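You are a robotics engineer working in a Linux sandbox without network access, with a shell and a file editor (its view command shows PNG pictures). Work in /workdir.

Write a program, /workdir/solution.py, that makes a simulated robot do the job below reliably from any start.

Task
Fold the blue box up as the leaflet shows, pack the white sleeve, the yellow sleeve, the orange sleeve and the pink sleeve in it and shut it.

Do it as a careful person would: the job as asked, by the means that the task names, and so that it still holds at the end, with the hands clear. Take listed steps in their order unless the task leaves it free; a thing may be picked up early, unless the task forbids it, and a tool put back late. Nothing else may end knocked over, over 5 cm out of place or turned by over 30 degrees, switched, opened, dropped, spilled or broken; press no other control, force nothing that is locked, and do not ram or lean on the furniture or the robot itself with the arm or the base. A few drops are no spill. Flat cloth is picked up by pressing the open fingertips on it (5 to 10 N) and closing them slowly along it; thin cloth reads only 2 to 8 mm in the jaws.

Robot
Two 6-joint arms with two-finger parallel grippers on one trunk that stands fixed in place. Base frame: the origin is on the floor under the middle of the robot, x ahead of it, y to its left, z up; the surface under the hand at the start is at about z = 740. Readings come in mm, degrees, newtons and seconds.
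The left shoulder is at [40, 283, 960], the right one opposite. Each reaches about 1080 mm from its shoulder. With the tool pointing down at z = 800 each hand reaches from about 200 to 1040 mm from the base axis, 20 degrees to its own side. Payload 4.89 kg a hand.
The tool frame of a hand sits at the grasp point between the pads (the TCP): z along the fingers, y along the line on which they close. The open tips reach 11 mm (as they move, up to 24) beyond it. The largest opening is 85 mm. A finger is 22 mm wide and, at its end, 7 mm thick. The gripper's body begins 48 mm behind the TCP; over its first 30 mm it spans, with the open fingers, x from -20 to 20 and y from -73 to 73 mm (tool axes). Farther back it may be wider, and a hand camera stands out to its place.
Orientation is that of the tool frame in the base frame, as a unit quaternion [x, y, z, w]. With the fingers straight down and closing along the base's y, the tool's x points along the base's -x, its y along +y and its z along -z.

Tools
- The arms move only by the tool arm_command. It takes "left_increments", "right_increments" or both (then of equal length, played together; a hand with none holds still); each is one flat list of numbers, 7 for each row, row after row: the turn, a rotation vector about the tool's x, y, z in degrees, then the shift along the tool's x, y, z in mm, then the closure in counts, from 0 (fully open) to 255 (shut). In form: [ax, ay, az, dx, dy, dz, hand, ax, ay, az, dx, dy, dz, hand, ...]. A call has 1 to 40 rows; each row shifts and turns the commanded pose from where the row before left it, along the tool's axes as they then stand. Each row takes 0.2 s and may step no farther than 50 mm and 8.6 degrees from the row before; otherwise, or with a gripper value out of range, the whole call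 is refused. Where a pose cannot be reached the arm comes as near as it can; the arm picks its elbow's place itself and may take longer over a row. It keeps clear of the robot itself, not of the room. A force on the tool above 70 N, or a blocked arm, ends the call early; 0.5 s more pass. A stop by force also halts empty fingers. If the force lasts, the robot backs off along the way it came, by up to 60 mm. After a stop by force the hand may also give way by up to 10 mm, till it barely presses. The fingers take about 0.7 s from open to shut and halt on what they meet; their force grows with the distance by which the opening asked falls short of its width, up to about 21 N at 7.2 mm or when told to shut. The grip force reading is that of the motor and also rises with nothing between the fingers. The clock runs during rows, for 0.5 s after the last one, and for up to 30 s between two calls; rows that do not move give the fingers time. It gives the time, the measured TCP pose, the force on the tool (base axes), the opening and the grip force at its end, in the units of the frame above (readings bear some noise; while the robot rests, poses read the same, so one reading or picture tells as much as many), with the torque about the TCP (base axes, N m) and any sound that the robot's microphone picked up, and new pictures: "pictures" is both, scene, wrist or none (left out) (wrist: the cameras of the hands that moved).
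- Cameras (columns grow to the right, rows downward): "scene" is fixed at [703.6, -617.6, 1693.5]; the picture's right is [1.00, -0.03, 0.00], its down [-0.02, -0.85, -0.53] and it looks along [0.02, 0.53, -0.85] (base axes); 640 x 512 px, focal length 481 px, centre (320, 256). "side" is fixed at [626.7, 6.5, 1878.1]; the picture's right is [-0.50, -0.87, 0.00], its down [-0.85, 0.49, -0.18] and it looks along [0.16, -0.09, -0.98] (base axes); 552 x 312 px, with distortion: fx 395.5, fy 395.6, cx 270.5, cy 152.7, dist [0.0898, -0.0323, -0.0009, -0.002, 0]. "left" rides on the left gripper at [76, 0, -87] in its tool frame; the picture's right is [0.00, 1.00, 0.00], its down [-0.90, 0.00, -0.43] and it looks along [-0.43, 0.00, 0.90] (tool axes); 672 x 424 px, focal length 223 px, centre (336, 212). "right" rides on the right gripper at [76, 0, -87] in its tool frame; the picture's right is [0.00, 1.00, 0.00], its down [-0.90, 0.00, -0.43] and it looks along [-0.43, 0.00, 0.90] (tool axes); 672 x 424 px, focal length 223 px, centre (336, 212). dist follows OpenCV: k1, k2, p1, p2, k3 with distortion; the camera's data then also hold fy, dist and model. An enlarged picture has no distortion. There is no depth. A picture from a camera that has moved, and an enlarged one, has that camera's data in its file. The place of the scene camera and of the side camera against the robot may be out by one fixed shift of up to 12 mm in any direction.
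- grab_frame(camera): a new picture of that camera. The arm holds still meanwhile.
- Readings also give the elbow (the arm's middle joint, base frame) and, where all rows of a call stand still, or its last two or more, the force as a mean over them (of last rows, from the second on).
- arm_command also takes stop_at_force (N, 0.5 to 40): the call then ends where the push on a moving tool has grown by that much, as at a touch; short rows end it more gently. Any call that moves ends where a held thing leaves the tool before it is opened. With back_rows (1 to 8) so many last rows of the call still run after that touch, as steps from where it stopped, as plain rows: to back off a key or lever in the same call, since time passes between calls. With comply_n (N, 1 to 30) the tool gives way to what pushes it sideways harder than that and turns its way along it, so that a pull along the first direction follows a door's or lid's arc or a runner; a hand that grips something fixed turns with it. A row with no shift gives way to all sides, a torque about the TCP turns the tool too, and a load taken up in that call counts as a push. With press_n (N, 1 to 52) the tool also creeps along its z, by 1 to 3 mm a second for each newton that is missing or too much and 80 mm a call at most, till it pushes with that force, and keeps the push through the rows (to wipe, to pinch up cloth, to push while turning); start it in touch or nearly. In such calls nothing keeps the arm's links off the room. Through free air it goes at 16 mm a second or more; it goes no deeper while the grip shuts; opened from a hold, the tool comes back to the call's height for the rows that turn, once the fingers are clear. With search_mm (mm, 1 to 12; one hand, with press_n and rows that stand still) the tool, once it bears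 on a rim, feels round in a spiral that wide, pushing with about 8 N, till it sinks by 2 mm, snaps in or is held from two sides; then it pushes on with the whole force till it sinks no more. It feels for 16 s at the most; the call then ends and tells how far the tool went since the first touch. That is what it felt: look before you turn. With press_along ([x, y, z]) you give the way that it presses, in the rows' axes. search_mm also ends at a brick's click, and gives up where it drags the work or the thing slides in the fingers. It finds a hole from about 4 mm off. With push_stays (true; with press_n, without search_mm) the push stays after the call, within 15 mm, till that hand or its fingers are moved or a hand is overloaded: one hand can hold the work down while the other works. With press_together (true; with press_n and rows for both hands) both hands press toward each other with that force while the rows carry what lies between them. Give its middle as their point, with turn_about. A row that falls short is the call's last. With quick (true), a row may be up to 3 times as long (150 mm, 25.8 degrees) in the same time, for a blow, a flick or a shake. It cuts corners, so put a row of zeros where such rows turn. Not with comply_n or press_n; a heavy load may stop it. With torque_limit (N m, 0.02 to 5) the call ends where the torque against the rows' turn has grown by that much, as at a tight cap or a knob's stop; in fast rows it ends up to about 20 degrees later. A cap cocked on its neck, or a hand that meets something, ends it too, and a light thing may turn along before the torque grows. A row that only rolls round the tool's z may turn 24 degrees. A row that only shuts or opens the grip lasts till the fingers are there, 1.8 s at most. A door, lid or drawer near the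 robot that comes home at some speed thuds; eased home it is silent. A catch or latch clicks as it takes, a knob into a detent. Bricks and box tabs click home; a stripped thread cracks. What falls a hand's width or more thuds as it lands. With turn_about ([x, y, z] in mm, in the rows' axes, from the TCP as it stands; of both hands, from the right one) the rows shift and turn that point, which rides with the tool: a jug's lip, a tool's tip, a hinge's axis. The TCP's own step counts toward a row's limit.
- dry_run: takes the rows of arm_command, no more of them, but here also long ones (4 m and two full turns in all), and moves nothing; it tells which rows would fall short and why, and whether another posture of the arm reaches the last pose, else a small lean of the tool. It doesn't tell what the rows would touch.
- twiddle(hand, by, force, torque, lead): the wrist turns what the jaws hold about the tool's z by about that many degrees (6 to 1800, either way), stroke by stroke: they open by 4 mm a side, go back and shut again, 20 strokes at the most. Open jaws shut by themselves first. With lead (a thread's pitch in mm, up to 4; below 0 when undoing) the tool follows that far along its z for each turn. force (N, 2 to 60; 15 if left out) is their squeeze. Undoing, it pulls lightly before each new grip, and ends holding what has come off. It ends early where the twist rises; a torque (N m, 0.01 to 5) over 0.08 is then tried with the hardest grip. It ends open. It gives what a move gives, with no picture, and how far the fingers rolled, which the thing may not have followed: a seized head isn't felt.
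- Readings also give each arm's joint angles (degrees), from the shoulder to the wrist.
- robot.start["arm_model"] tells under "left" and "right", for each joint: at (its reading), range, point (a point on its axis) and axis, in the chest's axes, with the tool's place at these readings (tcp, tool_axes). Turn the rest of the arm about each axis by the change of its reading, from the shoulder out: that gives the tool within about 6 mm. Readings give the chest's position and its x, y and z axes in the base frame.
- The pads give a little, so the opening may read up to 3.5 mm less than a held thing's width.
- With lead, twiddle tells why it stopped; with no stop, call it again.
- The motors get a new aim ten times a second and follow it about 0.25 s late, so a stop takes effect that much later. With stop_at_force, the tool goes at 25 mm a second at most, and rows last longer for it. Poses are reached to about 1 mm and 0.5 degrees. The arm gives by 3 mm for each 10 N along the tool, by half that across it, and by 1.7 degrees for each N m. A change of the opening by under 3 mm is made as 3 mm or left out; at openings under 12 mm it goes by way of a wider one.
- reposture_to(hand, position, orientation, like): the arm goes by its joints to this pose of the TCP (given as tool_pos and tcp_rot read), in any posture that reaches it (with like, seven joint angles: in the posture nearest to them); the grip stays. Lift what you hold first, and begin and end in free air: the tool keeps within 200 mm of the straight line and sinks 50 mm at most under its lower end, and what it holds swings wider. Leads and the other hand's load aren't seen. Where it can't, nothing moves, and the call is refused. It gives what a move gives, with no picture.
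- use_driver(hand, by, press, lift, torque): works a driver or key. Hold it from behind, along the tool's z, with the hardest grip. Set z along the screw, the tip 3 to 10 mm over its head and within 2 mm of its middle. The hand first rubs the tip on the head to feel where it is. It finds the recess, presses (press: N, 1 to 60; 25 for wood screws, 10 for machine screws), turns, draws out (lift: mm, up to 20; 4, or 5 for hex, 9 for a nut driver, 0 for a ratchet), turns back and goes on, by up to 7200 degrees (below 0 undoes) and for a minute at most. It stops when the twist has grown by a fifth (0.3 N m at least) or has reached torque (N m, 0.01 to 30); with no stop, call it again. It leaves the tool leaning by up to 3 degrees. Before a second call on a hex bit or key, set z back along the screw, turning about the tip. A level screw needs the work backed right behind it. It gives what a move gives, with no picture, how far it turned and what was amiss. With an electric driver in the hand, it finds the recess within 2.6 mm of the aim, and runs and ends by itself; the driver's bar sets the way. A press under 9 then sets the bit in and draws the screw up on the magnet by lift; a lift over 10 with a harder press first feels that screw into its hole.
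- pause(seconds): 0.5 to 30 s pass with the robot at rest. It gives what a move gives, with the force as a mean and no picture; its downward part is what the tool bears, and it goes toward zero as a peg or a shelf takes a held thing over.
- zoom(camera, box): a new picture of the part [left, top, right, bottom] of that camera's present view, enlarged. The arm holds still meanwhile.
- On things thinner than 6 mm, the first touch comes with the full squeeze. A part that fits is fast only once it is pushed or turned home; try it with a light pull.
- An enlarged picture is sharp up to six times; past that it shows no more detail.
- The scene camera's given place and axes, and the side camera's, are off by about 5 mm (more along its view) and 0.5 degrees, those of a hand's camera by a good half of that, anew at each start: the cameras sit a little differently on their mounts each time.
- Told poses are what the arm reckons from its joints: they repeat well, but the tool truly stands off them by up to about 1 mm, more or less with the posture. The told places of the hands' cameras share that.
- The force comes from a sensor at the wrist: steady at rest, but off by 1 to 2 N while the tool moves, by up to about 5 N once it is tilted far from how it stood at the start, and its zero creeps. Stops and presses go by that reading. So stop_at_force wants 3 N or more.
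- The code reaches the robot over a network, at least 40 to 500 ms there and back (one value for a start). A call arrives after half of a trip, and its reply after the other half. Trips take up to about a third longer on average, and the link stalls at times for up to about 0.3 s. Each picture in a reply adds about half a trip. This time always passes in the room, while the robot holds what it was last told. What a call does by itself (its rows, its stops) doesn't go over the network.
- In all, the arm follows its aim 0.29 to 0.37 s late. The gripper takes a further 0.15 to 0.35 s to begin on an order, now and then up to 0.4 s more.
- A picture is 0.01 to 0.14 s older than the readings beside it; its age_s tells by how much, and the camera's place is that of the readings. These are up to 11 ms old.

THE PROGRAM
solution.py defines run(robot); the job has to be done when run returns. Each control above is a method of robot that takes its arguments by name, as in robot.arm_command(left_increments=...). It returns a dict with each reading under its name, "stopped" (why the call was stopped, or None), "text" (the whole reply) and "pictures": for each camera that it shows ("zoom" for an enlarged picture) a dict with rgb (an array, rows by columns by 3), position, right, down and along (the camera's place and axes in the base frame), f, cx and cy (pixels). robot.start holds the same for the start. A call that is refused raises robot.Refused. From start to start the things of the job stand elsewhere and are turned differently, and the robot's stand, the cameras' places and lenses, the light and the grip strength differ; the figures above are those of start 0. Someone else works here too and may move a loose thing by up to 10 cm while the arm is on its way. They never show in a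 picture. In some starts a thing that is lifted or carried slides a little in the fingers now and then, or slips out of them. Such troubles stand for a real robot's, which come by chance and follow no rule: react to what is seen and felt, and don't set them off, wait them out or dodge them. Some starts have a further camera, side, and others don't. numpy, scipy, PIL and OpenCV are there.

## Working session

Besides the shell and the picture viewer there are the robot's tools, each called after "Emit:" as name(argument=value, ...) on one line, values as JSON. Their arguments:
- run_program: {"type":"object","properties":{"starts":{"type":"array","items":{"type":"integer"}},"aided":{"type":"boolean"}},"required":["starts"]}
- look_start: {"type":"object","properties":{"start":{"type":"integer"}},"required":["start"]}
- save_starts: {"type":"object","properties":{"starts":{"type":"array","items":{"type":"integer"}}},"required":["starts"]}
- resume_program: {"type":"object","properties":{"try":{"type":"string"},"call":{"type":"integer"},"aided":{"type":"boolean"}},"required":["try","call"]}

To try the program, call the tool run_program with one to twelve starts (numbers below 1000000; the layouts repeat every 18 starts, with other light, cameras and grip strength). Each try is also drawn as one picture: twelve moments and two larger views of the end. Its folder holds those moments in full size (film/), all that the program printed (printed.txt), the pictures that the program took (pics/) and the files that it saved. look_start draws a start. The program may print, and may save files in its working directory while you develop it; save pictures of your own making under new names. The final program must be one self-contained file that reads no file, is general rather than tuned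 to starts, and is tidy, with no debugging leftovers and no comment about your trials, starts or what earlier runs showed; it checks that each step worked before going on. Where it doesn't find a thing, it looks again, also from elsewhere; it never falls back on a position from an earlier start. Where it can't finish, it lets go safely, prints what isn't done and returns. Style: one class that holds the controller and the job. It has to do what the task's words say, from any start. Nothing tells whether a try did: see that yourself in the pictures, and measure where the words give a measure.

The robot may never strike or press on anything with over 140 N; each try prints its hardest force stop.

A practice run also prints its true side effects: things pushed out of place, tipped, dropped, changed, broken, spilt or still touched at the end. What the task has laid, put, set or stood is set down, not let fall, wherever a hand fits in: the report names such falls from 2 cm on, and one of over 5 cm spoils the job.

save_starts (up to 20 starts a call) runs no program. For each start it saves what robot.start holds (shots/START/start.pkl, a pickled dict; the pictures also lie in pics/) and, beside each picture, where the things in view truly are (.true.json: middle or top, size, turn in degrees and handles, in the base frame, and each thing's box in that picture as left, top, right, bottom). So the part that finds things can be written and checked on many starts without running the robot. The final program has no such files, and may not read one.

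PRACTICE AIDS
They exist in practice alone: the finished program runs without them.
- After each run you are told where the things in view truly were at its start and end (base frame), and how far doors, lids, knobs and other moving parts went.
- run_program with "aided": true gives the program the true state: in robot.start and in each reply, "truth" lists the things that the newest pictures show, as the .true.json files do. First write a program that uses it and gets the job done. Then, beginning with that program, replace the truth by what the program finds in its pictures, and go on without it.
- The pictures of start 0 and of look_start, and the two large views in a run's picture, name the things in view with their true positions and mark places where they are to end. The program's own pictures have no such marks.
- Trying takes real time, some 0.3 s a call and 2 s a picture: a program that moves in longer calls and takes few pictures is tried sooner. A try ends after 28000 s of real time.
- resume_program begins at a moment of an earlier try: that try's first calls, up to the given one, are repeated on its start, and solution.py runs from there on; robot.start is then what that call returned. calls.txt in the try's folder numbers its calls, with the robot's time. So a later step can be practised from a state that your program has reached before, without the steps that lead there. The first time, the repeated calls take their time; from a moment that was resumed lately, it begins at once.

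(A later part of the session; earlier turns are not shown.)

Emit:
run_program(starts=[45,46,47,48,49,50,51,52,53,54,55,56], aided=false)

```text
start 45: the program ran to its end; ended at 848 s after 462 calls; force stops 0; side effects: none; picture: runs/062_start45/film.png
truly, at the start (base frame, mm): blue box middle [679.0, 78.0, 741.0], turned -73.0 degrees; white sleeve middle [864.0, 447.0, 762.0], turned -123.0 degrees; blue box inside top [683.0, 79.0, 742.0], turned -73.0 degrees; yellow sleeve middle [688.0, 434.0, 762.0], turned -12.0 degrees; orange sleeve middle [734.0, -260.0, 762.0], turned -132.0 degrees; pink sleeve middle [576.0, -350.0, 762.0], turned -8.0 degrees; blue box left inner wall middle [619.0, 280.0, 741.0], turned to 0.0 degrees (shut 90.0, open 0.0); blue box left wall top middle [628.0, 249.0, 741.0], turned to 0.0 degrees (shut 90.0, open 0.0); blue box left outer wall middle [638.0, 217.0, 741.0], turned to 0.0 degrees (shut 90.0, open 0.0); blue box left front ear middle [533.0, 188.0, 741.0], turned to -0.0 degrees (shut 90.0, open 0.0); blue box left back ear middle [740.0, 250.0, 741.0], turned to 0.0 degrees (shut 90.0, open 0.0); blue box right front ear middle [618.0, -93.0, 741.0], turned to -0.0 degrees (shut 90.0, open 0.0); blue box front wall middle [574.0, 47.0, 741.0], turned to 0.0 degrees (shut 90.0, open 0.0); blue box right outer wall middle [720.0, -60.0, 741.0], turned to 0.0 degrees (shut 90.0, open 0.0); blue box right wall top middle [730.0, -92.0, 741.0], turned to 0.0 degrees (shut 90.0, open 0.0); blue box right inner wall middle [739.0, -124.0, 741.0], turned to 0.0 degrees (shut 90.0, open 0.0)
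truly, at the end (base frame, mm): blue box middle [626.0, 0.0, 741.0], turned -90.0 degrees; white sleeve middle [635.0, 80.0, 764.0], turned 180.0 degrees; blue box inside top [630.0, 0.0, 742.0], turned -90.0 degrees; yellow sleeve middle [636.0, 36.0, 764.0], turned 0.0 degrees; orange sleeve middle [633.0, -8.0, 764.0], turned 180.0 degrees; pink sleeve middle [634.0, -68.0, 764.0], turned 1.0 degrees; blue box left wall top middle [626.0, 112.0, 803.0], turned to 88.9 degrees (shut 90.0, open 0.0); blue box right wall top middle [625.0, -111.0, 803.0], turned to 88.5 degrees (shut 90.0, open 0.0); blue box left lid wing middle [622.0, 106.0, 778.0], turned to 89.0 degrees (shut 90.0, open 0.0); blue box right lid wing middle [621.0, -105.0, 778.0], turned to 89.0 degrees (shut 90.0, open 0.0); blue box left front ear middle [583.0, 112.0, 771.0], turned to 89.7 degrees (shut 90.0, open 0.0); blue box right front ear middle [582.0, -111.0, 771.0], turned to 89.7 degrees (shut 90.0, open 0.0); blue box left outer wall middle [626.0, 114.0, 772.0], turned to 89.6 degrees (shut 90.0, open 0.0); blue box right outer wall middle [625.0, -113.0, 772.0], turned to 89.6 degrees (shut 90.0, open 0.0); blue box left inner wall middle [626.0, 109.0, 773.0], turned to 90.5 degrees (shut 90.0, open 0.0); blue box right inner wall middle [625.0, -108.0, 773.0], turned to 90.8 degrees (shut 90.0, open 0.0)
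truly, parts that move: blue box left inner wall turns from 90 (shut) to 0 (open) degrees: 0 at the start, -1.3 to 105 on the way, 90.5 at the end; blue box left wall top turns from 90 (shut) to 0 (open) degrees: 0 at the start, -0.3 to 101.9 on the way, 88.9 at the end; blue box left outer wall turns from 90 (shut) to 0 (open) degrees: 0 at the start, 0 to 90.8 on the way, 89.6 at the end; blue box left front ear turns from 90 (shut) to 0 (open) degrees: -0 at the start, -10 to 159.4 on the way, 89.7 at the end; blue box left back ear turns from 90 (shut) to 0 (open) degrees: 0 at the start, -6.7 to 159.9 on the way, 89.7 at the end; blue box right front ear turns from 90 (shut) to 0 (open) degrees: -0 at the start, -10 to 157.1 on the way, 89.7 at the end; blue box front wall turns from 90 (shut) to 0 (open) degrees: 0 at the start, 0 to 142.9 on the way, 89.1 at the end; blue box right outer wall turns from 90 (shut) to 0 (open) degrees: 0 at the start, 0 to 90.3 on the way, 89.6 at the end
solution.py:568: RuntimeWarning: overflow encountered in multiply
  return cv2.distanceTransform(free, cv2.DIST_L2, 5) * CELL
The box is folded, packed and shut.

start 46: the program ran to its end; ended at 984 s after 520 calls; force stops 0; side effects: none; picture: runs/062_start46/film.png
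truly, at the start (base frame, mm): blue box middle [656.0, -57.0, 741.0], turned -142.0 degrees; white sleeve middle [620.0, 231.0, 762.0], turned 56.0 degrees; blue box inside top [659.0, -60.0, 742.0], turned -142.0 degrees; yellow sleeve middle [562.0, 367.0, 762.0], turned 153.0 degrees; orange sleeve middle [525.0, -336.0, 762.0], turned -60.0 degrees; pink sleeve middle [640.0, -444.0, 762.0], turned 178.0 degrees; blue box left front ear middle [707.0, 118.0, 741.0], turned to -0.0 degrees (shut 90.0, open 0.0); blue box front wall middle [590.0, 30.0, 741.0], turned to 0.0 degrees (shut 90.0, open 0.0); blue box right lid wing middle [690.0, -311.0, 741.0], turned to 0.0 degrees (shut 90.0, open 0.0); blue box right back ear middle [606.0, -232.0, 741.0], turned to 0.0 degrees (shut 90.0, open 0.0); blue box left outer wall middle [771.0, 31.0, 741.0], turned to 0.0 degrees (shut 90.0, open 0.0); blue box left wall top middle [797.0, 51.0, 741.0], turned to 0.0 degrees (shut 90.0, open 0.0); blue box left inner wall middle [823.0, 72.0, 741.0], turned to 0.0 degrees (shut 90.0, open 0.0); blue box lid middle [789.0, -230.0, 741.0], turned to 0.0 degrees (shut 90.0, open 0.0); blue box right inner wall middle [489.0, -185.0, 741.0], turned to 0.0 degrees (shut 90.0, open 0.0); blue box right wall top middle [516.0, -165.0, 741.0], turned to 0.0 degrees (shut 90.0, open 0.0)
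truly, at the end (base frame, mm): blue box middle [617.0, 3.0, 741.0], turned -89.0 degrees; white sleeve middle [624.0, 82.0, 764.0], turned 1.0 degrees; blue box inside top [621.0, 3.0, 742.0], turned -89.0 degrees; yellow sleeve middle [623.0, 38.0, 764.0], turned -179.0 degrees; orange sleeve middle [624.0, -6.0, 764.0], turned 1.0 degrees; pink sleeve middle [626.0, -65.0, 764.0], turned -179.0 degrees; blue box right wall top middle [618.0, -108.0, 803.0], turned to 89.9 degrees (shut 90.0, open 0.0); blue box left wall top middle [615.0, 114.0, 803.0], turned to 88.5 degrees (shut 90.0, open 0.0); blue box right lid wing middle [615.0, -103.0, 778.0], turned to 89.0 degrees (shut 90.0, open 0.0); blue box left lid wing middle [612.0, 108.0, 778.0], turned to 89.1 degrees (shut 90.0, open 0.0); blue box right front ear middle [575.0, -109.0, 771.0], turned to 89.7 degrees (shut 90.0, open 0.0); blue box left front ear middle [572.0, 113.0, 771.0], turned to 89.7 degrees (shut 90.0, open 0.0); blue box right outer wall middle [618.0, -111.0, 772.0], turned to 89.6 degrees (shut 90.0, open 0.0); blue box left outer wall middle [615.0, 116.0, 772.0], turned to 89.6 degrees (shut 90.0, open 0.0); blue box right inner wall middle [618.0, -106.0, 772.0], turned to 89.4 degrees (shut 90.0, open 0.0); blue box left inner wall middle [615.0, 111.0, 773.0], turned to 90.8 degrees (shut 90.0, open 0.0)
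truly, parts that move: blue box left front ear turns from 90 (shut) to 0 (open) degrees: -0 at the start, -9.2 to 160.3 on the way, 89.7 at the end; blue box front wall turns from 90 (shut) to 0 (open) degrees: 0 at the start, 0 to 142.5 on the way, 89.1 at the end; blue box right lid wing turns from 90 (shut) to 0 (open) degrees: 0 at the start, -0.1 to 116.9 on the way, 89 at the end; blue box right back ear turns from 90 (shut) to 0 (open) degrees: 0 at the start, -6.9 to 155.6 on the way, 89.7 at the end; blue box left outer wall turns from 90 (shut) to 0 (open) degrees: 0 at the start, -0.1 to 90.1 on the way, 89.6 at the end; blue box left wall top turns from 90 (shut) to 0 (open) degrees: 0 at the start, -0.2 to 100.7 on the way, 88.5 at the end; blue box left inner wall turns from 90 (shut) to 0 (open) degrees: 0 at the start, -0.6 to 106.4 on the way, 90.8 at the end; blue box lid turns from 90 (shut) to 0 (open) degrees: 0 at the start, -27.7 to 89.9 on the way, 89.9 at the end
solution.py:568: RuntimeWarning: overflow encountered in multiply
  return cv2.distanceTransform(free, cv2.DIST_L2, 5) * CELL
Could not shut the box: the crease lid stands at 54 degrees.
The box is folded, packed and shut.

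start 47: the program ran to its end; ended at 846 s after 460 calls; force stops 0; side effects: none; picture: runs/062_start47/film.png
truly, at the start (base frame, mm): blue box middle [599.0, -117.0, 741.0], turned -67.0 degrees; white sleeve middle [745.0, 211.0, 762.0], turned -31.0 degrees; blue box inside top [603.0, -115.0, 742.0], turned -67.0 degrees; yellow sleeve middle [546.0, 318.0, 762.0], turned 101.0 degrees; orange sleeve middle [839.0, -427.0, 762.0], turned 90.0 degrees; pink sleeve middle [619.0, -540.0, 762.0], turned 35.0 degrees; blue box left inner wall middle [517.0, 77.0, 741.0], turned to 0.0 degrees (shut 90.0, open 0.0); blue box left wall top middle [530.0, 47.0, 741.0], turned to 0.0 degrees (shut 90.0, open 0.0); blue box left outer wall middle [543.0, 16.0, 741.0], turned to 0.0 degrees (shut 90.0, open 0.0); blue box left back ear middle [642.0, 60.0, 741.0], turned to 0.0 degrees (shut 90.0, open 0.0); blue box right inner wall middle [681.0, -311.0, 741.0], turned to 0.0 degrees (shut 90.0, open 0.0); blue box right wall top middle [668.0, -281.0, 741.0], turned to 0.0 degrees (shut 90.0, open 0.0); blue box left front ear middle [443.0, -24.0, 741.0], turned to -0.0 degrees (shut 90.0, open 0.0); blue box right outer wall middle [655.0, -250.0, 741.0], turned to 0.0 degrees (shut 90.0, open 0.0); blue box right front ear middle [556.0, -294.0, 741.0], turned to -0.0 degrees (shut 90.0, open 0.0); blue box left lid wing middle [754.0, 88.0, 741.0], turned to 0.0 degrees (shut 90.0, open 0.0)
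truly, at the end (base frame, mm): blue box middle [623.0, -1.0, 741.0], turned -90.0 degrees; white sleeve middle [629.0, 81.0, 764.0], turned 1.0 degrees; blue box inside top [627.0, -1.0, 742.0], turned -90.0 degrees; yellow sleeve middle [632.0, 37.0, 764.0], turned -179.0 degrees; orange sleeve middle [630.0, -7.0, 764.0], turned 1.0 degrees; pink sleeve middle [631.0, -69.0, 764.0], turned 1.0 degrees; blue box left wall top middle [622.0, 110.0, 803.0], turned to 86.7 degrees (shut 90.0, open 0.0); blue box right wall top middle [623.0, -112.0, 803.0], turned to 90.7 degrees (shut 90.0, open 0.0); blue box left lid wing middle [618.0, 105.0, 779.0], turned to 89.0 degrees (shut 90.0, open 0.0); blue box right lid wing middle [619.0, -106.0, 779.0], turned to 89.0 degrees (shut 90.0, open 0.0); blue box left front ear middle [579.0, 110.0, 771.0], turned to 89.7 degrees (shut 90.0, open 0.0); blue box right front ear middle [580.0, -112.0, 771.0], turned to 89.7 degrees (shut 90.0, open 0.0); blue box left outer wall middle [622.0, 113.0, 772.0], turned to 89.6 degrees (shut 90.0, open 0.0); blue box right outer wall middle [623.0, -114.0, 772.0], turned to 89.6 degrees (shut 90.0, open 0.0); blue box left inner wall middle [622.0, 108.0, 773.0], turned to 92.6 degrees (shut 90.0, open 0.0); blue box right inner wall middle [623.0, -109.0, 772.0], turned to 88.7 degrees (shut 90.0, open 0.0)
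truly, parts that move: blue box left inner wall turns from 90 (shut) to 0 (open) degrees: 0 at the start, -0.4 to 110.6 on the way, 92.6 at the end; blue box left wall top turns from 90 (shut) to 0 (open) degrees: 0 at the start, -0.2 to 100.6 on the way, 86.7 at the end; blue box left outer wall turns from 90 (shut) to 0 (open) degrees: 0 at the start, -0.1 to 90 on the way, 89.6 at the end; blue box left back ear turns from 90 (shut) to 0 (open) degrees: 0 at the start, -6.7 to 159.3 on the way, 89.7 at the end; blue box right inner wall turns from 90 (shut) to 0 (open) degrees: 0 at the start, -0.8 to 105.5 on the way, 88.7 at the end; blue box right wall top turns from 90 (shut) to 0 (open) degrees: 0 at the start, -0.3 to 103 on the way, 90.7 at the end; blue box left front ear turns from 90 (shut) to 0 (open) degrees: -0 at the start, -8.9 to 159.8 on the way, 89.7 at the end; blue box right outer wall turns from 90 (shut) to 0 (open) degrees: 0 at the start, -0.1 to 90.9 on the way, 89.6 at the end
solution.py:568: RuntimeWarning: overflow encountered in multiply
  return cv2.distanceTransform(free, cv2.DIST_L2, 5) * CELL
The box is folded, packed and shut.

start 48: the program ran to its end; ended at 1054 s after 498 calls; force stops 0; side effects: none; picture: runs/062_start48/film.png
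truly, at the start (base frame, mm): blue box middle [593.0, -77.0, 741.0], turned -94.0 degrees; white sleeve middle [578.0, 262.0, 762.0], turned 146.0 degrees; blue box inside top [597.0, -77.0, 742.0], turned -94.0 degrees; yellow sleeve middle [616.0, 400.0, 762.0], turned 50.0 degrees; orange sleeve middle [591.0, -369.0, 762.0], turned -10.0 degrees; pink sleeve middle [614.0, -510.0, 762.0], turned 166.0 degrees; blue box right inner wall middle [579.0, -287.0, 741.0], turned to 0.0 degrees (shut 90.0, open 0.0); blue box right wall top middle [581.0, -254.0, 741.0], turned to 0.0 degrees (shut 90.0, open 0.0); blue box right outer wall middle [583.0, -221.0, 741.0], turned to 0.0 degrees (shut 90.0, open 0.0); blue box right back ear middle [691.0, -230.0, 741.0], turned to 0.0 degrees (shut 90.0, open 0.0); blue box right front ear middle [475.0, -216.0, 741.0], turned to 0.0 degrees (shut 90.0, open 0.0); blue box left inner wall middle [607.0, 133.0, 741.0], turned to 0.0 degrees (shut 90.0, open 0.0); blue box left wall top middle [605.0, 101.0, 741.0], turned to 0.0 degrees (shut 90.0, open 0.0); blue box left outer wall middle [603.0, 67.0, 741.0], turned to 0.0 degrees (shut 90.0, open 0.0); blue box left front ear middle [495.0, 77.0, 741.0], turned to -0.0 degrees (shut 90.0, open 0.0); blue box right lid wing middle [806.0, -220.0, 741.0], turned to 0.0 degrees (shut 90.0, open 0.0)
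truly, at the end (base frame, mm): blue box middle [623.0, -1.0, 741.0], turned -90.0 degrees; white sleeve middle [633.0, 80.0, 764.0], turned -180.0 degrees; blue box inside top [627.0, -1.0, 742.0], turned -90.0 degrees; yellow sleeve middle [633.0, 36.0, 764.0], turned 0.0 degrees; orange sleeve middle [629.0, -8.0, 764.0], turned 0.0 degrees; pink sleeve middle [632.0, -70.0, 764.0], turned -180.0 degrees; blue box left wall top middle [623.0, 110.0, 803.0], turned to 88.0 degrees (shut 90.0, open 0.0); blue box right wall top middle [622.0, -112.0, 803.0], turned to 88.8 degrees (shut 90.0, open 0.0); blue box left lid wing middle [620.0, 104.0, 777.0], turned to 89.0 degrees (shut 90.0, open 0.0); blue box left front ear middle [580.0, 110.0, 771.0], turned to 89.7 degrees (shut 90.0, open 0.0); blue box right lid wing middle [618.0, -107.0, 777.0], turned to 89.1 degrees (shut 90.0, open 0.0); blue box left outer wall middle [623.0, 112.0, 772.0], turned to 89.6 degrees (shut 90.0, open 0.0); blue box right front ear middle [579.0, -112.0, 771.0], turned to 89.7 degrees (shut 90.0, open 0.0); blue box left inner wall middle [623.0, 107.0, 773.0], turned to 91.4 degrees (shut 90.0, open 0.0); blue box right outer wall middle [622.0, -115.0, 772.0], turned to 89.6 degrees (shut 90.0, open 0.0); blue box right inner wall middle [622.0, -110.0, 773.0], turned to 90.5 degrees (shut 90.0, open 0.0)
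truly, parts that move: blue box right inner wall turns from 90 (shut) to 0 (open) degrees: 0 at the start, -0.1 to 105.3 on the way, 90.5 at the end; blue box right wall top turns from 90 (shut) to 0 (open) degrees: 0 at the start, -0.4 to 102.4 on the way, 88.8 at the end; blue box right outer wall turns from 90 (shut) to 0 (open) degrees: 0 at the start, -0.1 to 90.3 on the way, 89.6 at the end; blue box right back ear turns from 90 (shut) to 0 (open) degrees: 0 at the start, -6.7 to 156.2 on the way, 89.7 at the end; blue box right front ear turns from 90 (shut) to 0 (open) degrees: 0 at the start, -11.3 to 155.8 on the way, 89.7 at the end; blue box left inner wall turns from 90 (shut) to 0 (open) degrees: 0 at the start, -0.7 to 108.4 on the way, 91.4 at the end; blue box left wall top turns from 90 (shut) to 0 (open) degrees: 0 at the start, -0.3 to 102.2 on the way, 88 at the end; blue box left outer wall turns from 90 (shut) to 0 (open) degrees: 0 at the start, -0.1 to 90.3 on the way, 89.6 at the end
solution.py:568: RuntimeWarning: overflow encountered in multiply
  return cv2.distanceTransform(free, cv2.DIST_L2, 5) * CELL
The box is folded, packed and shut.

start 49: the program ran to its end; ended at 922 s after 503 calls; force stops 1, the hardest at 70 N; side effects: none; picture: runs/062_start49/film.png
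truly, at the start (base frame, mm): blue box middle [654.0, -51.0, 741.0], turned -90.0 degrees; white sleeve middle [690.0, 271.0, 762.0], turned -16.0 degrees; blue box inside top [658.0, -51.0, 742.0], turned -90.0 degrees; yellow sleeve middle [832.0, 389.0, 762.0], turned -39.0 degrees; orange sleeve middle [627.0, -344.0, 762.0], turned -8.0 degrees; pink sleeve middle [670.0, -542.0, 762.0], turned -53.0 degrees; blue box left inner wall middle [653.0, 159.0, 741.0], turned to 0.0 degrees (shut 90.0, open 0.0); blue box left wall top middle [653.0, 126.0, 741.0], turned to 0.0 degrees (shut 90.0, open 0.0); blue box left back ear middle [761.0, 96.0, 741.0], turned to 0.0 degrees (shut 90.0, open 0.0); blue box left outer wall middle [653.0, 93.0, 741.0], turned to 0.0 degrees (shut 90.0, open 0.0); blue box left lid wing middle [875.0, 79.0, 741.0], turned to 0.0 degrees (shut 90.0, open 0.0); blue box right inner wall middle [655.0, -262.0, 741.0], turned to 0.0 degrees (shut 90.0, open 0.0); blue box left front ear middle [545.0, 95.0, 741.0], turned to -0.0 degrees (shut 90.0, open 0.0); blue box right wall top middle [655.0, -229.0, 741.0], turned to 0.0 degrees (shut 90.0, open 0.0); blue box right front ear middle [547.0, -199.0, 741.0], turned to -0.0 degrees (shut 90.0, open 0.0); blue box right outer wall middle [655.0, -196.0, 741.0], turned to 0.0 degrees (shut 90.0, open 0.0)
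truly, at the end (base frame, mm): blue box middle [627.0, -2.0, 741.0], turned -90.0 degrees; white sleeve middle [636.0, 80.0, 764.0], turned 0.0 degrees; blue box inside top [631.0, -2.0, 742.0], turned -90.0 degrees; yellow sleeve middle [637.0, 36.0, 764.0], turned 0.0 degrees; orange sleeve middle [634.0, -8.0, 764.0], turned 0.0 degrees; pink sleeve middle [635.0, -72.0, 764.0], turned 0.0 degrees; blue box left wall top middle [627.0, 109.0, 803.0], turned to 89.3 degrees (shut 90.0, open 0.0); blue box right wall top middle [626.0, -113.0, 803.0], turned to 88.5 degrees (shut 90.0, open 0.0); blue box left lid wing middle [623.0, 103.0, 780.0], turned to 89.0 degrees (shut 90.0, open 0.0); blue box right lid wing middle [622.0, -108.0, 780.0], turned to 89.0 degrees (shut 90.0, open 0.0); blue box right front ear middle [583.0, -113.0, 771.0], turned to 89.7 degrees (shut 90.0, open 0.0); blue box left front ear middle [584.0, 109.0, 771.0], turned to 89.7 degrees (shut 90.0, open 0.0); blue box left outer wall middle [627.0, 111.0, 772.0], turned to 89.6 degrees (shut 90.0, open 0.0); blue box right outer wall middle [626.0, -116.0, 772.0], turned to 89.6 degrees (shut 90.0, open 0.0); blue box left inner wall middle [627.0, 106.0, 772.0], turned to 90.1 degrees (shut 90.0, open 0.0); blue box right inner wall middle [626.0, -111.0, 773.0], turned to 90.9 degrees (shut 90.0, open 0.0)
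truly, parts that move: blue box left inner wall turns from 90 (shut) to 0 (open) degrees: 0 at the start, -0.5 to 104.4 on the way, 90.1 at the end; blue box left wall top turns from 90 (shut) to 0 (open) degrees: 0 at the start, -0.6 to 101.6 on the way, 89.3 at the end; blue box left back ear turns from 90 (shut) to 0 (open) degrees: 0 at the start, -6.9 to 160.6 on the way, 89.7 at the end; blue box left outer wall turns from 90 (shut) to 0 (open) degrees: 0 at the start, 0 to 90.1 on the way, 89.6 at the end; blue box left lid wing turns from 90 (shut) to 0 (open) degrees: 0 at the start, -0.3 to 117 on the way, 89 at the end; blue box right inner wall turns from 90 (shut) to 0 (open) degrees: 0 at the start, -0.5 to 106.3 on the way, 90.9 at the end; blue box left front ear turns from 90 (shut) to 0 (open) degrees: -0 at the start, -12.9 to 160.2 on the way, 89.7 at the end; blue box right wall top turns from 90 (shut) to 0 (open) degrees: 0 at the start, -0.2 to 102.5 on the way, 88.5 at the end
solution.py:568: RuntimeWarning: overflow encountered in multiply
  return cv2.distanceTransform(free, cv2.DIST_L2, 5) * CELL
Could not raise the front wall: a move was stopped: stopped in row 27 (left hand): the force on the tool passed its limit at 70 N (the readings are from after the stop); the commanded pose is now the measured one.
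Could not pack the pink sleeve: a move was stopped: stopped in row 4 (right hand): the held thing left the tool; the commanded pose is now the measured one.
The box is folded, packed and shut.

start 50: the program ran to its end; ended at 930 s after 443 calls; force stops 0; side effects: none; picture: runs/062_start50/film.png
truly, at the start (base frame, mm): blue box middle [587.0, -99.0, 741.0], turned -63.0 degrees; white sleeve middle [670.0, 239.0, 762.0], turned 2.0 degrees; blue box inside top [590.0, -97.0, 742.0], turned -63.0 degrees; yellow sleeve middle [552.0, 376.0, 762.0], turned -15.0 degrees; orange sleeve middle [554.0, -431.0, 762.0], turned -6.0 degrees; pink sleeve middle [580.0, -545.0, 762.0], turned -14.0 degrees; blue box left wall top middle [506.0, 60.0, 741.0], turned to 0.0 degrees (shut 90.0, open 0.0); blue box left inner wall middle [491.0, 89.0, 741.0], turned to 0.0 degrees (shut 90.0, open 0.0); blue box left back ear middle [617.0, 81.0, 741.0], turned to 0.0 degrees (shut 90.0, open 0.0); blue box left outer wall middle [521.0, 30.0, 741.0], turned to 0.0 degrees (shut 90.0, open 0.0); blue box right front ear middle [557.0, -278.0, 741.0], turned to -0.0 degrees (shut 90.0, open 0.0); blue box left front ear middle [424.0, -17.0, 741.0], turned to -0.0 degrees (shut 90.0, open 0.0); blue box left lid wing middle [726.0, 116.0, 741.0], turned to 0.0 degrees (shut 90.0, open 0.0); blue box back wall middle [684.0, -49.0, 741.0], turned to -0.0 degrees (shut 90.0, open 0.0); blue box front wall middle [489.0, -148.0, 741.0], turned to 0.0 degrees (shut 90.0, open 0.0); blue box right wall top middle [667.0, -257.0, 741.0], turned to 0.0 degrees (shut 90.0, open 0.0)
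truly, at the end (base frame, mm): blue box middle [626.0, 1.0, 741.0], turned -89.0 degrees; white sleeve middle [632.0, 82.0, 764.0], turned 1.0 degrees; blue box inside top [630.0, 1.0, 742.0], turned -89.0 degrees; yellow sleeve middle [635.0, 37.0, 764.0], turned 1.0 degrees; orange sleeve middle [633.0, -7.0, 764.0], turned 1.0 degrees; pink sleeve middle [636.0, -67.0, 764.0], turned 2.0 degrees; blue box left wall top middle [624.0, 113.0, 803.0], turned to 86.7 degrees (shut 90.0, open 0.0); blue box right wall top middle [628.0, -110.0, 803.0], turned to 89.2 degrees (shut 90.0, open 0.0); blue box left lid wing middle [621.0, 107.0, 778.0], turned to 89.0 degrees (shut 90.0, open 0.0); blue box right lid wing middle [624.0, -104.0, 778.0], turned to 89.0 degrees (shut 90.0, open 0.0); blue box left front ear middle [581.0, 112.0, 771.0], turned to 89.7 degrees (shut 90.0, open 0.0); blue box right front ear middle [585.0, -111.0, 771.0], turned to 89.7 degrees (shut 90.0, open 0.0); blue box left outer wall middle [624.0, 115.0, 772.0], turned to 89.6 degrees (shut 90.0, open 0.0); blue box right outer wall middle [628.0, -112.0, 772.0], turned to 89.6 degrees (shut 90.0, open 0.0); blue box left inner wall middle [625.0, 110.0, 773.0], turned to 92.6 degrees (shut 90.0, open 0.0); blue box right inner wall middle [628.0, -107.0, 773.0], turned to 90.1 degrees (shut 90.0, open 0.0)
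truly, parts that move: blue box left wall top turns from 90 (shut) to 0 (open) degrees: 0 at the start, -0.3 to 94.6 on the way, 86.7 at the end; blue box left inner wall turns from 90 (shut) to 0 (open) degrees: 0 at the start, -0.6 to 106.9 on the way, 92.6 at the end; blue box left back ear turns from 90 (shut) to 0 (open) degrees: 0 at the start, -6.9 to 159.5 on the way, 89.7 at the end; blue box left outer wall turns from 90 (shut) to 0 (open) degrees: 0 at the start, -0.1 to 89.9 on the way, 89.6 at the end; blue box right front ear turns from 90 (shut) to 0 (open) degrees: -0 at the start, -12.1 to 157.6 on the way, 89.7 at the end; blue box left front ear turns from 90 (shut) to 0 (open) degrees: -0 at the start, -12.1 to 158.6 on the way, 89.7 at the end; blue box left lid wing turns from 90 (shut) to 0 (open) degrees: 0 at the start, 0 to 116.4 on the way, 89 at the end; blue box back wall turns from 90 (shut) to 0 (open) degrees: -0 at the start, -0 to 91.3 on the way, 91.2 at the end
solution.py:568: RuntimeWarning: overflow encountered in multiply
  return cv2.distanceTransform(free, cv2.DIST_L2, 5) * CELL
The box is folded, packed and shut.

start 51: the program ran to its end; ended at 961 s after 435 calls; force stops 0; side effects: none; picture: runs/062_start51/film.png
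truly, at the start (base frame, mm): blue box middle [678.0, -62.0, 741.0], turned -61.0 degrees; white sleeve middle [703.0, 259.0, 762.0], turned -179.0 degrees; blue box inside top [682.0, -60.0, 742.0], turned -61.0 degrees; yellow sleeve middle [643.0, 444.0, 762.0], turned -112.0 degrees; orange sleeve middle [738.0, -374.0, 762.0], turned 13.0 degrees; pink sleeve middle [741.0, -545.0, 762.0], turned 171.0 degrees; blue box left back ear middle [701.0, 118.0, 741.0], turned to 0.0 degrees (shut 90.0, open 0.0); blue box left lid wing middle [809.0, 158.0, 741.0], turned to 0.0 degrees (shut 90.0, open 0.0); blue box left inner wall middle [576.0, 122.0, 741.0], turned to 0.0 degrees (shut 90.0, open 0.0); blue box left wall top middle [592.0, 93.0, 741.0], turned to 0.0 degrees (shut 90.0, open 0.0); blue box left outer wall middle [608.0, 64.0, 741.0], turned to 0.0 degrees (shut 90.0, open 0.0); blue box right front ear middle [655.0, -243.0, 741.0], turned to -0.0 degrees (shut 90.0, open 0.0); blue box back wall middle [774.0, -9.0, 741.0], turned to -0.0 degrees (shut 90.0, open 0.0); blue box lid middle [868.0, 44.0, 741.0], turned to -0.0 degrees (shut 90.0, open 0.0); blue box front wall middle [583.0, -116.0, 741.0], turned to 0.0 degrees (shut 90.0, open 0.0); blue box right wall top middle [765.0, -218.0, 741.0], turned to 0.0 degrees (shut 90.0, open 0.0)
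truly, at the end (base frame, mm): blue box middle [622.0, 1.0, 741.0], turned -90.0 degrees; white sleeve middle [630.0, 82.0, 764.0], turned -179.0 degrees; blue box inside top [626.0, 1.0, 742.0], turned -90.0 degrees; yellow sleeve middle [630.0, 38.0, 764.0], turned -179.0 degrees; orange sleeve middle [632.0, -6.0, 764.0], turned 1.0 degrees; pink sleeve middle [632.0, -67.0, 764.0], turned -179.0 degrees; blue box left wall top middle [621.0, 112.0, 803.0], turned to 88.3 degrees (shut 90.0, open 0.0); blue box right wall top middle [622.0, -111.0, 803.0], turned to 89.0 degrees (shut 90.0, open 0.0); blue box left lid wing middle [617.0, 106.0, 778.0], turned to 89.1 degrees (shut 90.0, open 0.0); blue box right lid wing middle [619.0, -105.0, 778.0], turned to 89.0 degrees (shut 90.0, open 0.0); blue box left front ear middle [577.0, 111.0, 771.0], turned to 89.7 degrees (shut 90.0, open 0.0); blue box right front ear middle [579.0, -111.0, 771.0], turned to 89.7 degrees (shut 90.0, open 0.0); blue box left outer wall middle [621.0, 114.0, 772.0], turned to 89.6 degrees (shut 90.0, open 0.0); blue box right outer wall middle [622.0, -113.0, 772.0], turned to 89.6 degrees (shut 90.0, open 0.0); blue box left inner wall middle [621.0, 109.0, 773.0], turned to 91.0 degrees (shut 90.0, open 0.0); blue box right inner wall middle [622.0, -108.0, 773.0], turned to 90.3 degrees (shut 90.0, open 0.0)
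truly, parts that move: blue box left back ear turns from 90 (shut) to 0 (open) degrees: 0 at the start, -6.6 to 160.2 on the way, 89.7 at the end; blue box left lid wing turns from 90 (shut) to 0 (open) degrees: 0 at the start, -0.5 to 117 on the way, 89.1 at the end; blue box left inner wall turns from 90 (shut) to 0 (open) degrees: 0 at the start, -0.3 to 105.4 on the way, 91 at the end; blue box left wall top turns from 90 (shut) to 0 (open) degrees: 0 at the start, -0.3 to 100.2 on the way, 88.3 at the end; blue box left outer wall turns from 90 (shut) to 0 (open) degrees: 0 at the start, -0.1 to 90.1 on the way, 89.6 at the end; blue box right front ear turns from 90 (shut) to 0 (open) degrees: -0 at the start, -7.8 to 157.5 on the way, 89.7 at the end; blue box back wall turns from 90 (shut) to 0 (open) degrees: -0 at the start, -0 to 91.3 on the way, 91.2 at the end; blue box lid turns from 90 (shut) to 0 (open) degrees: -0 at the start, -26.3 to 89.9 on the way, 89.9 at the end
solution.py:568: RuntimeWarning: overflow encountered in multiply
  return cv2.distanceTransform(free, cv2.DIST_L2, 5) * CELL
The box is folded, packed and shut.

start 52: the program ran to its end; ended at 1040 s after 503 calls; force stops 0; side effects: none; picture: runs/062_start52/film.png
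truly, at the start (base frame, mm): blue box middle [597.0, 43.0, 741.0], turned -62.0 degrees; white sleeve middle [510.0, 377.0, 762.0], turned 119.0 degrees; blue box inside top [600.0, 45.0, 742.0], turned -62.0 degrees; yellow sleeve middle [789.0, 350.0, 762.0], turned -161.0 degrees; orange sleeve middle [771.0, -259.0, 762.0], turned 179.0 degrees; pink sleeve middle [621.0, -373.0, 762.0], turned -124.0 degrees; blue box left inner wall middle [499.0, 230.0, 741.0], turned to 0.0 degrees (shut 90.0, open 0.0); blue box left wall top middle [514.0, 200.0, 741.0], turned to 0.0 degrees (shut 90.0, open 0.0); blue box left outer wall middle [530.0, 171.0, 741.0], turned to 0.0 degrees (shut 90.0, open 0.0); blue box right front ear middle [570.0, -137.0, 741.0], turned to -0.0 degrees (shut 90.0, open 0.0); blue box left back ear middle [624.0, 223.0, 741.0], turned to 0.0 degrees (shut 90.0, open 0.0); blue box right inner wall middle [695.0, -143.0, 741.0], turned to 0.0 degrees (shut 90.0, open 0.0); blue box right wall top middle [680.0, -114.0, 741.0], turned to 0.0 degrees (shut 90.0, open 0.0); blue box right outer wall middle [664.0, -85.0, 741.0], turned to 0.0 degrees (shut 90.0, open 0.0); blue box left front ear middle [433.0, 123.0, 741.0], turned to -0.0 degrees (shut 90.0, open 0.0); blue box left lid wing middle [733.0, 260.0, 741.0], turned to 0.0 degrees (shut 90.0, open 0.0)
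truly, at the end (base frame, mm): blue box middle [632.0, -1.0, 741.0], turned -89.0 degrees; white sleeve middle [640.0, 81.0, 764.0], turned -179.0 degrees; blue box inside top [636.0, -1.0, 742.0], turned -89.0 degrees; yellow sleeve middle [640.0, 37.0, 764.0], turned -179.0 degrees; orange sleeve middle [640.0, -7.0, 764.0], turned -179.0 degrees; pink sleeve middle [641.0, -69.0, 764.0], turned -179.0 degrees; blue box left wall top middle [630.0, 110.0, 803.0], turned to 88.5 degrees (shut 90.0, open 0.0); blue box right wall top middle [633.0, -113.0, 803.0], turned to 89.9 degrees (shut 90.0, open 0.0); blue box left lid wing middle [627.0, 104.0, 778.0], turned to 89.0 degrees (shut 90.0, open 0.0); blue box left front ear middle [587.0, 109.0, 771.0], turned to 89.7 degrees (shut 90.0, open 0.0); blue box right lid wing middle [630.0, -107.0, 778.0], turned to 89.0 degrees (shut 90.0, open 0.0); blue box right front ear middle [590.0, -113.0, 771.0], turned to 89.7 degrees (shut 90.0, open 0.0); blue box left outer wall middle [630.0, 112.0, 772.0], turned to 89.6 degrees (shut 90.0, open 0.0); blue box left inner wall middle [630.0, 107.0, 773.0], turned to 90.9 degrees (shut 90.0, open 0.0); blue box right outer wall middle [634.0, -115.0, 772.0], turned to 89.6 degrees (shut 90.0, open 0.0); blue box right inner wall middle [633.0, -110.0, 772.0], turned to 89.5 degrees (shut 90.0, open 0.0)
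truly, parts that move: blue box left inner wall turns from 90 (shut) to 0 (open) degrees: 0 at the start, -0.7 to 107.1 on the way, 90.9 at the end; blue box left wall top turns from 90 (shut) to 0 (open) degrees: 0 at the start, -0.2 to 102.7 on the way, 88.5 at the end; blue box left outer wall turns from 90 (shut) to 0 (open) degrees: 0 at the start, -0.1 to 90.4 on the way, 89.6 at the end; blue box right front ear turns from 90 (shut) to 0 (open) degrees: -0 at the start, -9.8 to 157.2 on the way, 89.7 at the end; blue box left back ear turns from 90 (shut) to 0 (open) degrees: 0 at the start, -6.6 to 160.2 on the way, 89.7 at the end; blue box right inner wall turns from 90 (shut) to 0 (open) degrees: 0 at the start, -0.7 to 98.5 on the way, 89.5 at the end; blue box right wall top turns from 90 (shut) to 0 (open) degrees: 0 at the start, -0.4 to 101.8 on the way, 89.9 at the end; blue box right outer wall turns from 90 (shut) to 0 (open) degrees: 0 at the start, 0 to 90.3 on the way, 89.6 at the end
solution.py:568: RuntimeWarning: overflow encountered in multiply
  return cv2.distanceTransform(free, cv2.DIST_L2, 5) * CELL
Could not roll the left wall in: the inner wall is stuck.
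The box is folded, packed and shut.

start 53: the program ran to its end; ended at 916 s after 452 calls; force stops 0; side effects: none; picture: runs/062_start53/film.png
truly, at the start (base frame, mm): blue box middle [698.0, -57.0, 741.0], turned -80.0 degrees; white sleeve middle [622.0, 271.0, 762.0], turned 19.0 degrees; blue box inside top [702.0, -56.0, 742.0], turned -80.0 degrees; yellow sleeve middle [764.0, 364.0, 762.0], turned 99.0 degrees; orange sleeve middle [682.0, -330.0, 762.0], turned 178.0 degrees; pink sleeve middle [665.0, -453.0, 762.0], turned 40.0 degrees; blue box left inner wall middle [661.0, 151.0, 741.0], turned to 0.0 degrees (shut 90.0, open 0.0); blue box right front ear middle [617.0, -220.0, 741.0], turned to -0.0 degrees (shut 90.0, open 0.0); blue box left wall top middle [667.0, 118.0, 741.0], turned to 0.0 degrees (shut 90.0, open 0.0); blue box right inner wall middle [735.0, -264.0, 741.0], turned to 0.0 degrees (shut 90.0, open 0.0); blue box right wall top middle [729.0, -232.0, 741.0], turned to 0.0 degrees (shut 90.0, open 0.0); blue box left outer wall middle [672.0, 85.0, 741.0], turned to 0.0 degrees (shut 90.0, open 0.0); blue box right outer wall middle [723.0, -199.0, 741.0], turned to 0.0 degrees (shut 90.0, open 0.0); blue box left front ear middle [566.0, 68.0, 741.0], turned to -0.0 degrees (shut 90.0, open 0.0); blue box left back ear middle [778.0, 106.0, 741.0], turned to 0.0 degrees (shut 90.0, open 0.0); blue box right back ear middle [830.0, -182.0, 741.0], turned to 0.0 degrees (shut 90.0, open 0.0)
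truly, at the end (base frame, mm): blue box middle [627.0, -4.0, 741.0], turned -90.0 degrees; white sleeve middle [637.0, 78.0, 764.0], turned 0.0 degrees; blue box inside top [631.0, -4.0, 742.0], turned -90.0 degrees; yellow sleeve middle [638.0, 34.0, 764.0], turned -180.0 degrees; orange sleeve middle [638.0, -10.0, 764.0], turned -180.0 degrees; pink sleeve middle [635.0, -73.0, 764.0], turned 1.0 degrees; blue box left wall top middle [627.0, 107.0, 803.0], turned to 89.8 degrees (shut 90.0, open 0.0); blue box right wall top middle [627.0, -115.0, 803.0], turned to 88.0 degrees (shut 90.0, open 0.0); blue box left lid wing middle [624.0, 101.0, 777.0], turned to 89.0 degrees (shut 90.0, open 0.0); blue box left front ear middle [584.0, 107.0, 771.0], turned to 89.7 degrees (shut 90.0, open 0.0); blue box right lid wing middle [624.0, -109.0, 777.0], turned to 89.1 degrees (shut 90.0, open 0.0); blue box left outer wall middle [627.0, 110.0, 772.0], turned to 89.6 degrees (shut 90.0, open 0.0); blue box right front ear middle [584.0, -115.0, 771.0], turned to 89.7 degrees (shut 90.0, open 0.0); blue box left inner wall middle [627.0, 104.0, 772.0], turned to 89.6 degrees (shut 90.0, open 0.0); blue box right outer wall middle [627.0, -118.0, 772.0], turned to 89.6 degrees (shut 90.0, open 0.0); blue box right inner wall middle [627.0, -112.0, 773.0], turned to 91.3 degrees (shut 90.0, open 0.0)
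truly, parts that move: blue box left inner wall turns from 90 (shut) to 0 (open) degrees: 0 at the start, -0.8 to 105.8 on the way, 89.6 at the end; blue box right front ear turns from 90 (shut) to 0 (open) degrees: -0 at the start, -8.6 to 155.8 on the way, 89.7 at the end; blue box left wall top turns from 90 (shut) to 0 (open) degrees: 0 at the start, -0.2 to 102.7 on the way, 89.8 at the end; blue box right inner wall turns from 90 (shut) to 0 (open) degrees: 0 at the start, -0.5 to 108.2 on the way, 91.3 at the end; blue box right wall top turns from 90 (shut) to 0 (open) degrees: 0 at the start, -0.2 to 103 on the way, 88 at the end; blue box left outer wall turns from 90 (shut) to 0 (open) degrees: 0 at the start, 0 to 90.4 on the way, 89.6 at the end; blue box right outer wall turns from 90 (shut) to 0 (open) degrees: 0 at the start, 0 to 90.4 on the way, 89.6 at the end; blue box left front ear turns from 90 (shut) to 0 (open) degrees: -0 at the start, -8.6 to 160.1 on the way, 89.7 at the end
solution.py:568: RuntimeWarning: overflow encountered in multiply
  return cv2.distanceTransform(free, cv2.DIST_L2, 5) * CELL
The box is folded, packed and shut.

start 54: the program ran to its end; ended at 933 s after 467 calls; force stops 0; side effects: none; picture: runs/062_start54/film.png
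truly, at the start (base frame, mm): blue box middle [735.0, -145.0, 741.0], turned -31.0 degrees; white sleeve middle [829.0, 371.0, 762.0], turned -168.0 degrees; blue box inside top [737.0, -141.0, 742.0], turned -31.0 degrees; yellow sleeve middle [728.0, 273.0, 762.0], turned 167.0 degrees; orange sleeve middle [809.0, -376.0, 762.0], turned 7.0 degrees; pink sleeve middle [671.0, -410.0, 762.0], turned 61.0 degrees; blue box front wall middle [678.0, -238.0, 741.0], turned to 0.0 degrees (shut 90.0, open 0.0); blue box left front ear middle [553.0, -161.0, 741.0], turned to -0.0 degrees (shut 90.0, open 0.0); blue box right front ear middle [804.0, -313.0, 741.0], turned to -0.0 degrees (shut 90.0, open 0.0); blue box left outer wall middle [611.0, -70.0, 741.0], turned to 0.0 degrees (shut 90.0, open 0.0); blue box left lid wing middle [740.0, 112.0, 741.0], turned to 0.0 degrees (shut 90.0, open 0.0); blue box right outer wall middle [858.0, -220.0, 741.0], turned to 0.0 degrees (shut 90.0, open 0.0); blue box left back ear middle [665.0, 24.0, 741.0], turned to 0.0 degrees (shut 90.0, open 0.0); blue box left wall top middle [583.0, -53.0, 741.0], turned to 0.0 degrees (shut 90.0, open 0.0); blue box right wall top middle [886.0, -237.0, 741.0], turned to 0.0 degrees (shut 90.0, open 0.0); blue box left inner wall middle [554.0, -35.0, 741.0], turned to 0.0 degrees (shut 90.0, open 0.0)
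truly, at the end (base frame, mm): blue box middle [623.0, -3.0, 741.0], turned -90.0 degrees; white sleeve middle [633.0, 79.0, 764.0], turned -179.0 degrees; blue box inside top [627.0, -3.0, 742.0], turned -90.0 degrees; yellow sleeve middle [632.0, 35.0, 764.0], turned -179.0 degrees; orange sleeve middle [633.0, -9.0, 764.0], turned 1.0 degrees; pink sleeve middle [634.0, -71.0, 764.0], turned 1.0 degrees; blue box left wall top middle [623.0, 109.0, 803.0], turned to 88.6 degrees (shut 90.0, open 0.0); blue box right wall top middle [624.0, -114.0, 803.0], turned to 89.1 degrees (shut 90.0, open 0.0); blue box left lid wing middle [619.0, 103.0, 778.0], turned to 88.9 degrees (shut 90.0, open 0.0); blue box right lid wing middle [620.0, -108.0, 778.0], turned to 89.0 degrees (shut 90.0, open 0.0); blue box left front ear middle [580.0, 108.0, 771.0], turned to 89.7 degrees (shut 90.0, open 0.0); blue box right front ear middle [581.0, -114.0, 771.0], turned to 89.7 degrees (shut 90.0, open 0.0); blue box left outer wall middle [623.0, 111.0, 772.0], turned to 89.6 degrees (shut 90.0, open 0.0); blue box right outer wall middle [624.0, -116.0, 772.0], turned to 89.6 degrees (shut 90.0, open 0.0); blue box left inner wall middle [623.0, 106.0, 773.0], turned to 90.8 degrees (shut 90.0, open 0.0); blue box right inner wall middle [624.0, -111.0, 773.0], turned to 90.2 degrees (shut 90.0, open 0.0)
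truly, parts that move: blue box front wall turns from 90 (shut) to 0 (open) degrees: 0 at the start, 0 to 143.4 on the way, 89.1 at the end; blue box left front ear turns from 90 (shut) to 0 (open) degrees: -0 at the start, -10.9 to 159.2 on the way, 89.7 at the end; blue box right front ear turns from 90 (shut) to 0 (open) degrees: -0 at the start, -10.9 to 156.4 on the way, 89.7 at the end; blue box left outer wall turns from 90 (shut) to 0 (open) degrees: 0 at the start, -0.1 to 90.2 on the way, 89.6 at the end; blue box left lid wing turns from 90 (shut) to 0 (open) degrees: 0 at the start, -0.1 to 117.6 on the way, 88.9 at the end; blue box right outer wall turns from 90 (shut) to 0 (open) degrees: 0 at the start, 0 to 90.3 on the way, 89.6 at the end; blue box left back ear turns from 90 (shut) to 0 (open) degrees: 0 at the start, -7 to 160.4 on the way, 89.7 at the end; blue box left wall top turns from 90 (shut) to 0 (open) degrees: 0 at the start, -0.2 to 101.7 on the way, 88.6 at the end
solution.py:568: RuntimeWarning: overflow encountered in multiply
  return cv2.distanceTransform(free, cv2.DIST_L2, 5) * CELL
The box is folded, packed and shut.

start 55: the program ran to its end; ended at 919 s after 443 calls; force stops 0; side effects: none; picture: runs/062_start55/film.png
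truly, at the start (base frame, mm): blue box middle [683.0, -57.0, 741.0], turned -64.0 degrees; white sleeve middle [658.0, 250.0, 762.0], turned -9.0 degrees; blue box inside top [687.0, -55.0, 742.0], turned -64.0 degrees; yellow sleeve middle [753.0, 438.0, 762.0], turned 105.0 degrees; orange sleeve middle [713.0, -406.0, 762.0], turned 3.0 degrees; pink sleeve middle [686.0, -511.0, 762.0], turned 46.0 degrees; blue box left inner wall middle [591.0, 133.0, 741.0], turned to 0.0 degrees (shut 90.0, open 0.0); blue box left wall top middle [606.0, 103.0, 741.0], turned to 0.0 degrees (shut 90.0, open 0.0); blue box left outer wall middle [620.0, 73.0, 741.0], turned to 0.0 degrees (shut 90.0, open 0.0); blue box left front ear middle [522.0, 28.0, 741.0], turned to -0.0 degrees (shut 90.0, open 0.0); blue box right front ear middle [650.0, -236.0, 741.0], turned to -0.0 degrees (shut 90.0, open 0.0); blue box left back ear middle [717.0, 122.0, 741.0], turned to 0.0 degrees (shut 90.0, open 0.0); blue box right inner wall middle [775.0, -246.0, 741.0], turned to 0.0 degrees (shut 90.0, open 0.0); blue box right wall top middle [761.0, -217.0, 741.0], turned to 0.0 degrees (shut 90.0, open 0.0); blue box right outer wall middle [746.0, -187.0, 741.0], turned to 0.0 degrees (shut 90.0, open 0.0); blue box front wall middle [585.0, -104.0, 741.0], turned to 0.0 degrees (shut 90.0, open 0.0)
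truly, at the end (base frame, mm): blue box middle [624.0, -1.0, 741.0], turned -89.0 degrees; white sleeve middle [630.0, 81.0, 764.0], turned 1.0 degrees; blue box inside top [628.0, -1.0, 742.0], turned -89.0 degrees; yellow sleeve middle [631.0, 37.0, 764.0], turned -179.0 degrees; orange sleeve middle [635.0, -7.0, 764.0], turned 1.0 degrees; pink sleeve middle [635.0, -69.0, 764.0], turned 2.0 degrees; blue box left wall top middle [621.0, 110.0, 803.0], turned to 88.3 degrees (shut 90.0, open 0.0); blue box right wall top middle [627.0, -112.0, 803.0], turned to 90.6 degrees (shut 90.0, open 0.0); blue box left lid wing middle [618.0, 104.0, 778.0], turned to 89.0 degrees (shut 90.0, open 0.0); blue box right lid wing middle [623.0, -106.0, 778.0], turned to 89.0 degrees (shut 90.0, open 0.0); blue box left front ear middle [578.0, 109.0, 771.0], turned to 89.7 degrees (shut 90.0, open 0.0); blue box right front ear middle [583.0, -113.0, 771.0], turned to 89.7 degrees (shut 90.0, open 0.0); blue box left outer wall middle [621.0, 113.0, 772.0], turned to 89.6 degrees (shut 90.0, open 0.0); blue box right outer wall middle [627.0, -114.0, 772.0], turned to 89.6 degrees (shut 90.0, open 0.0); blue box left inner wall middle [621.0, 107.0, 773.0], turned to 91.1 degrees (shut 90.0, open 0.0); blue box right inner wall middle [627.0, -109.0, 772.0], turned to 88.7 degrees (shut 90.0, open 0.0)
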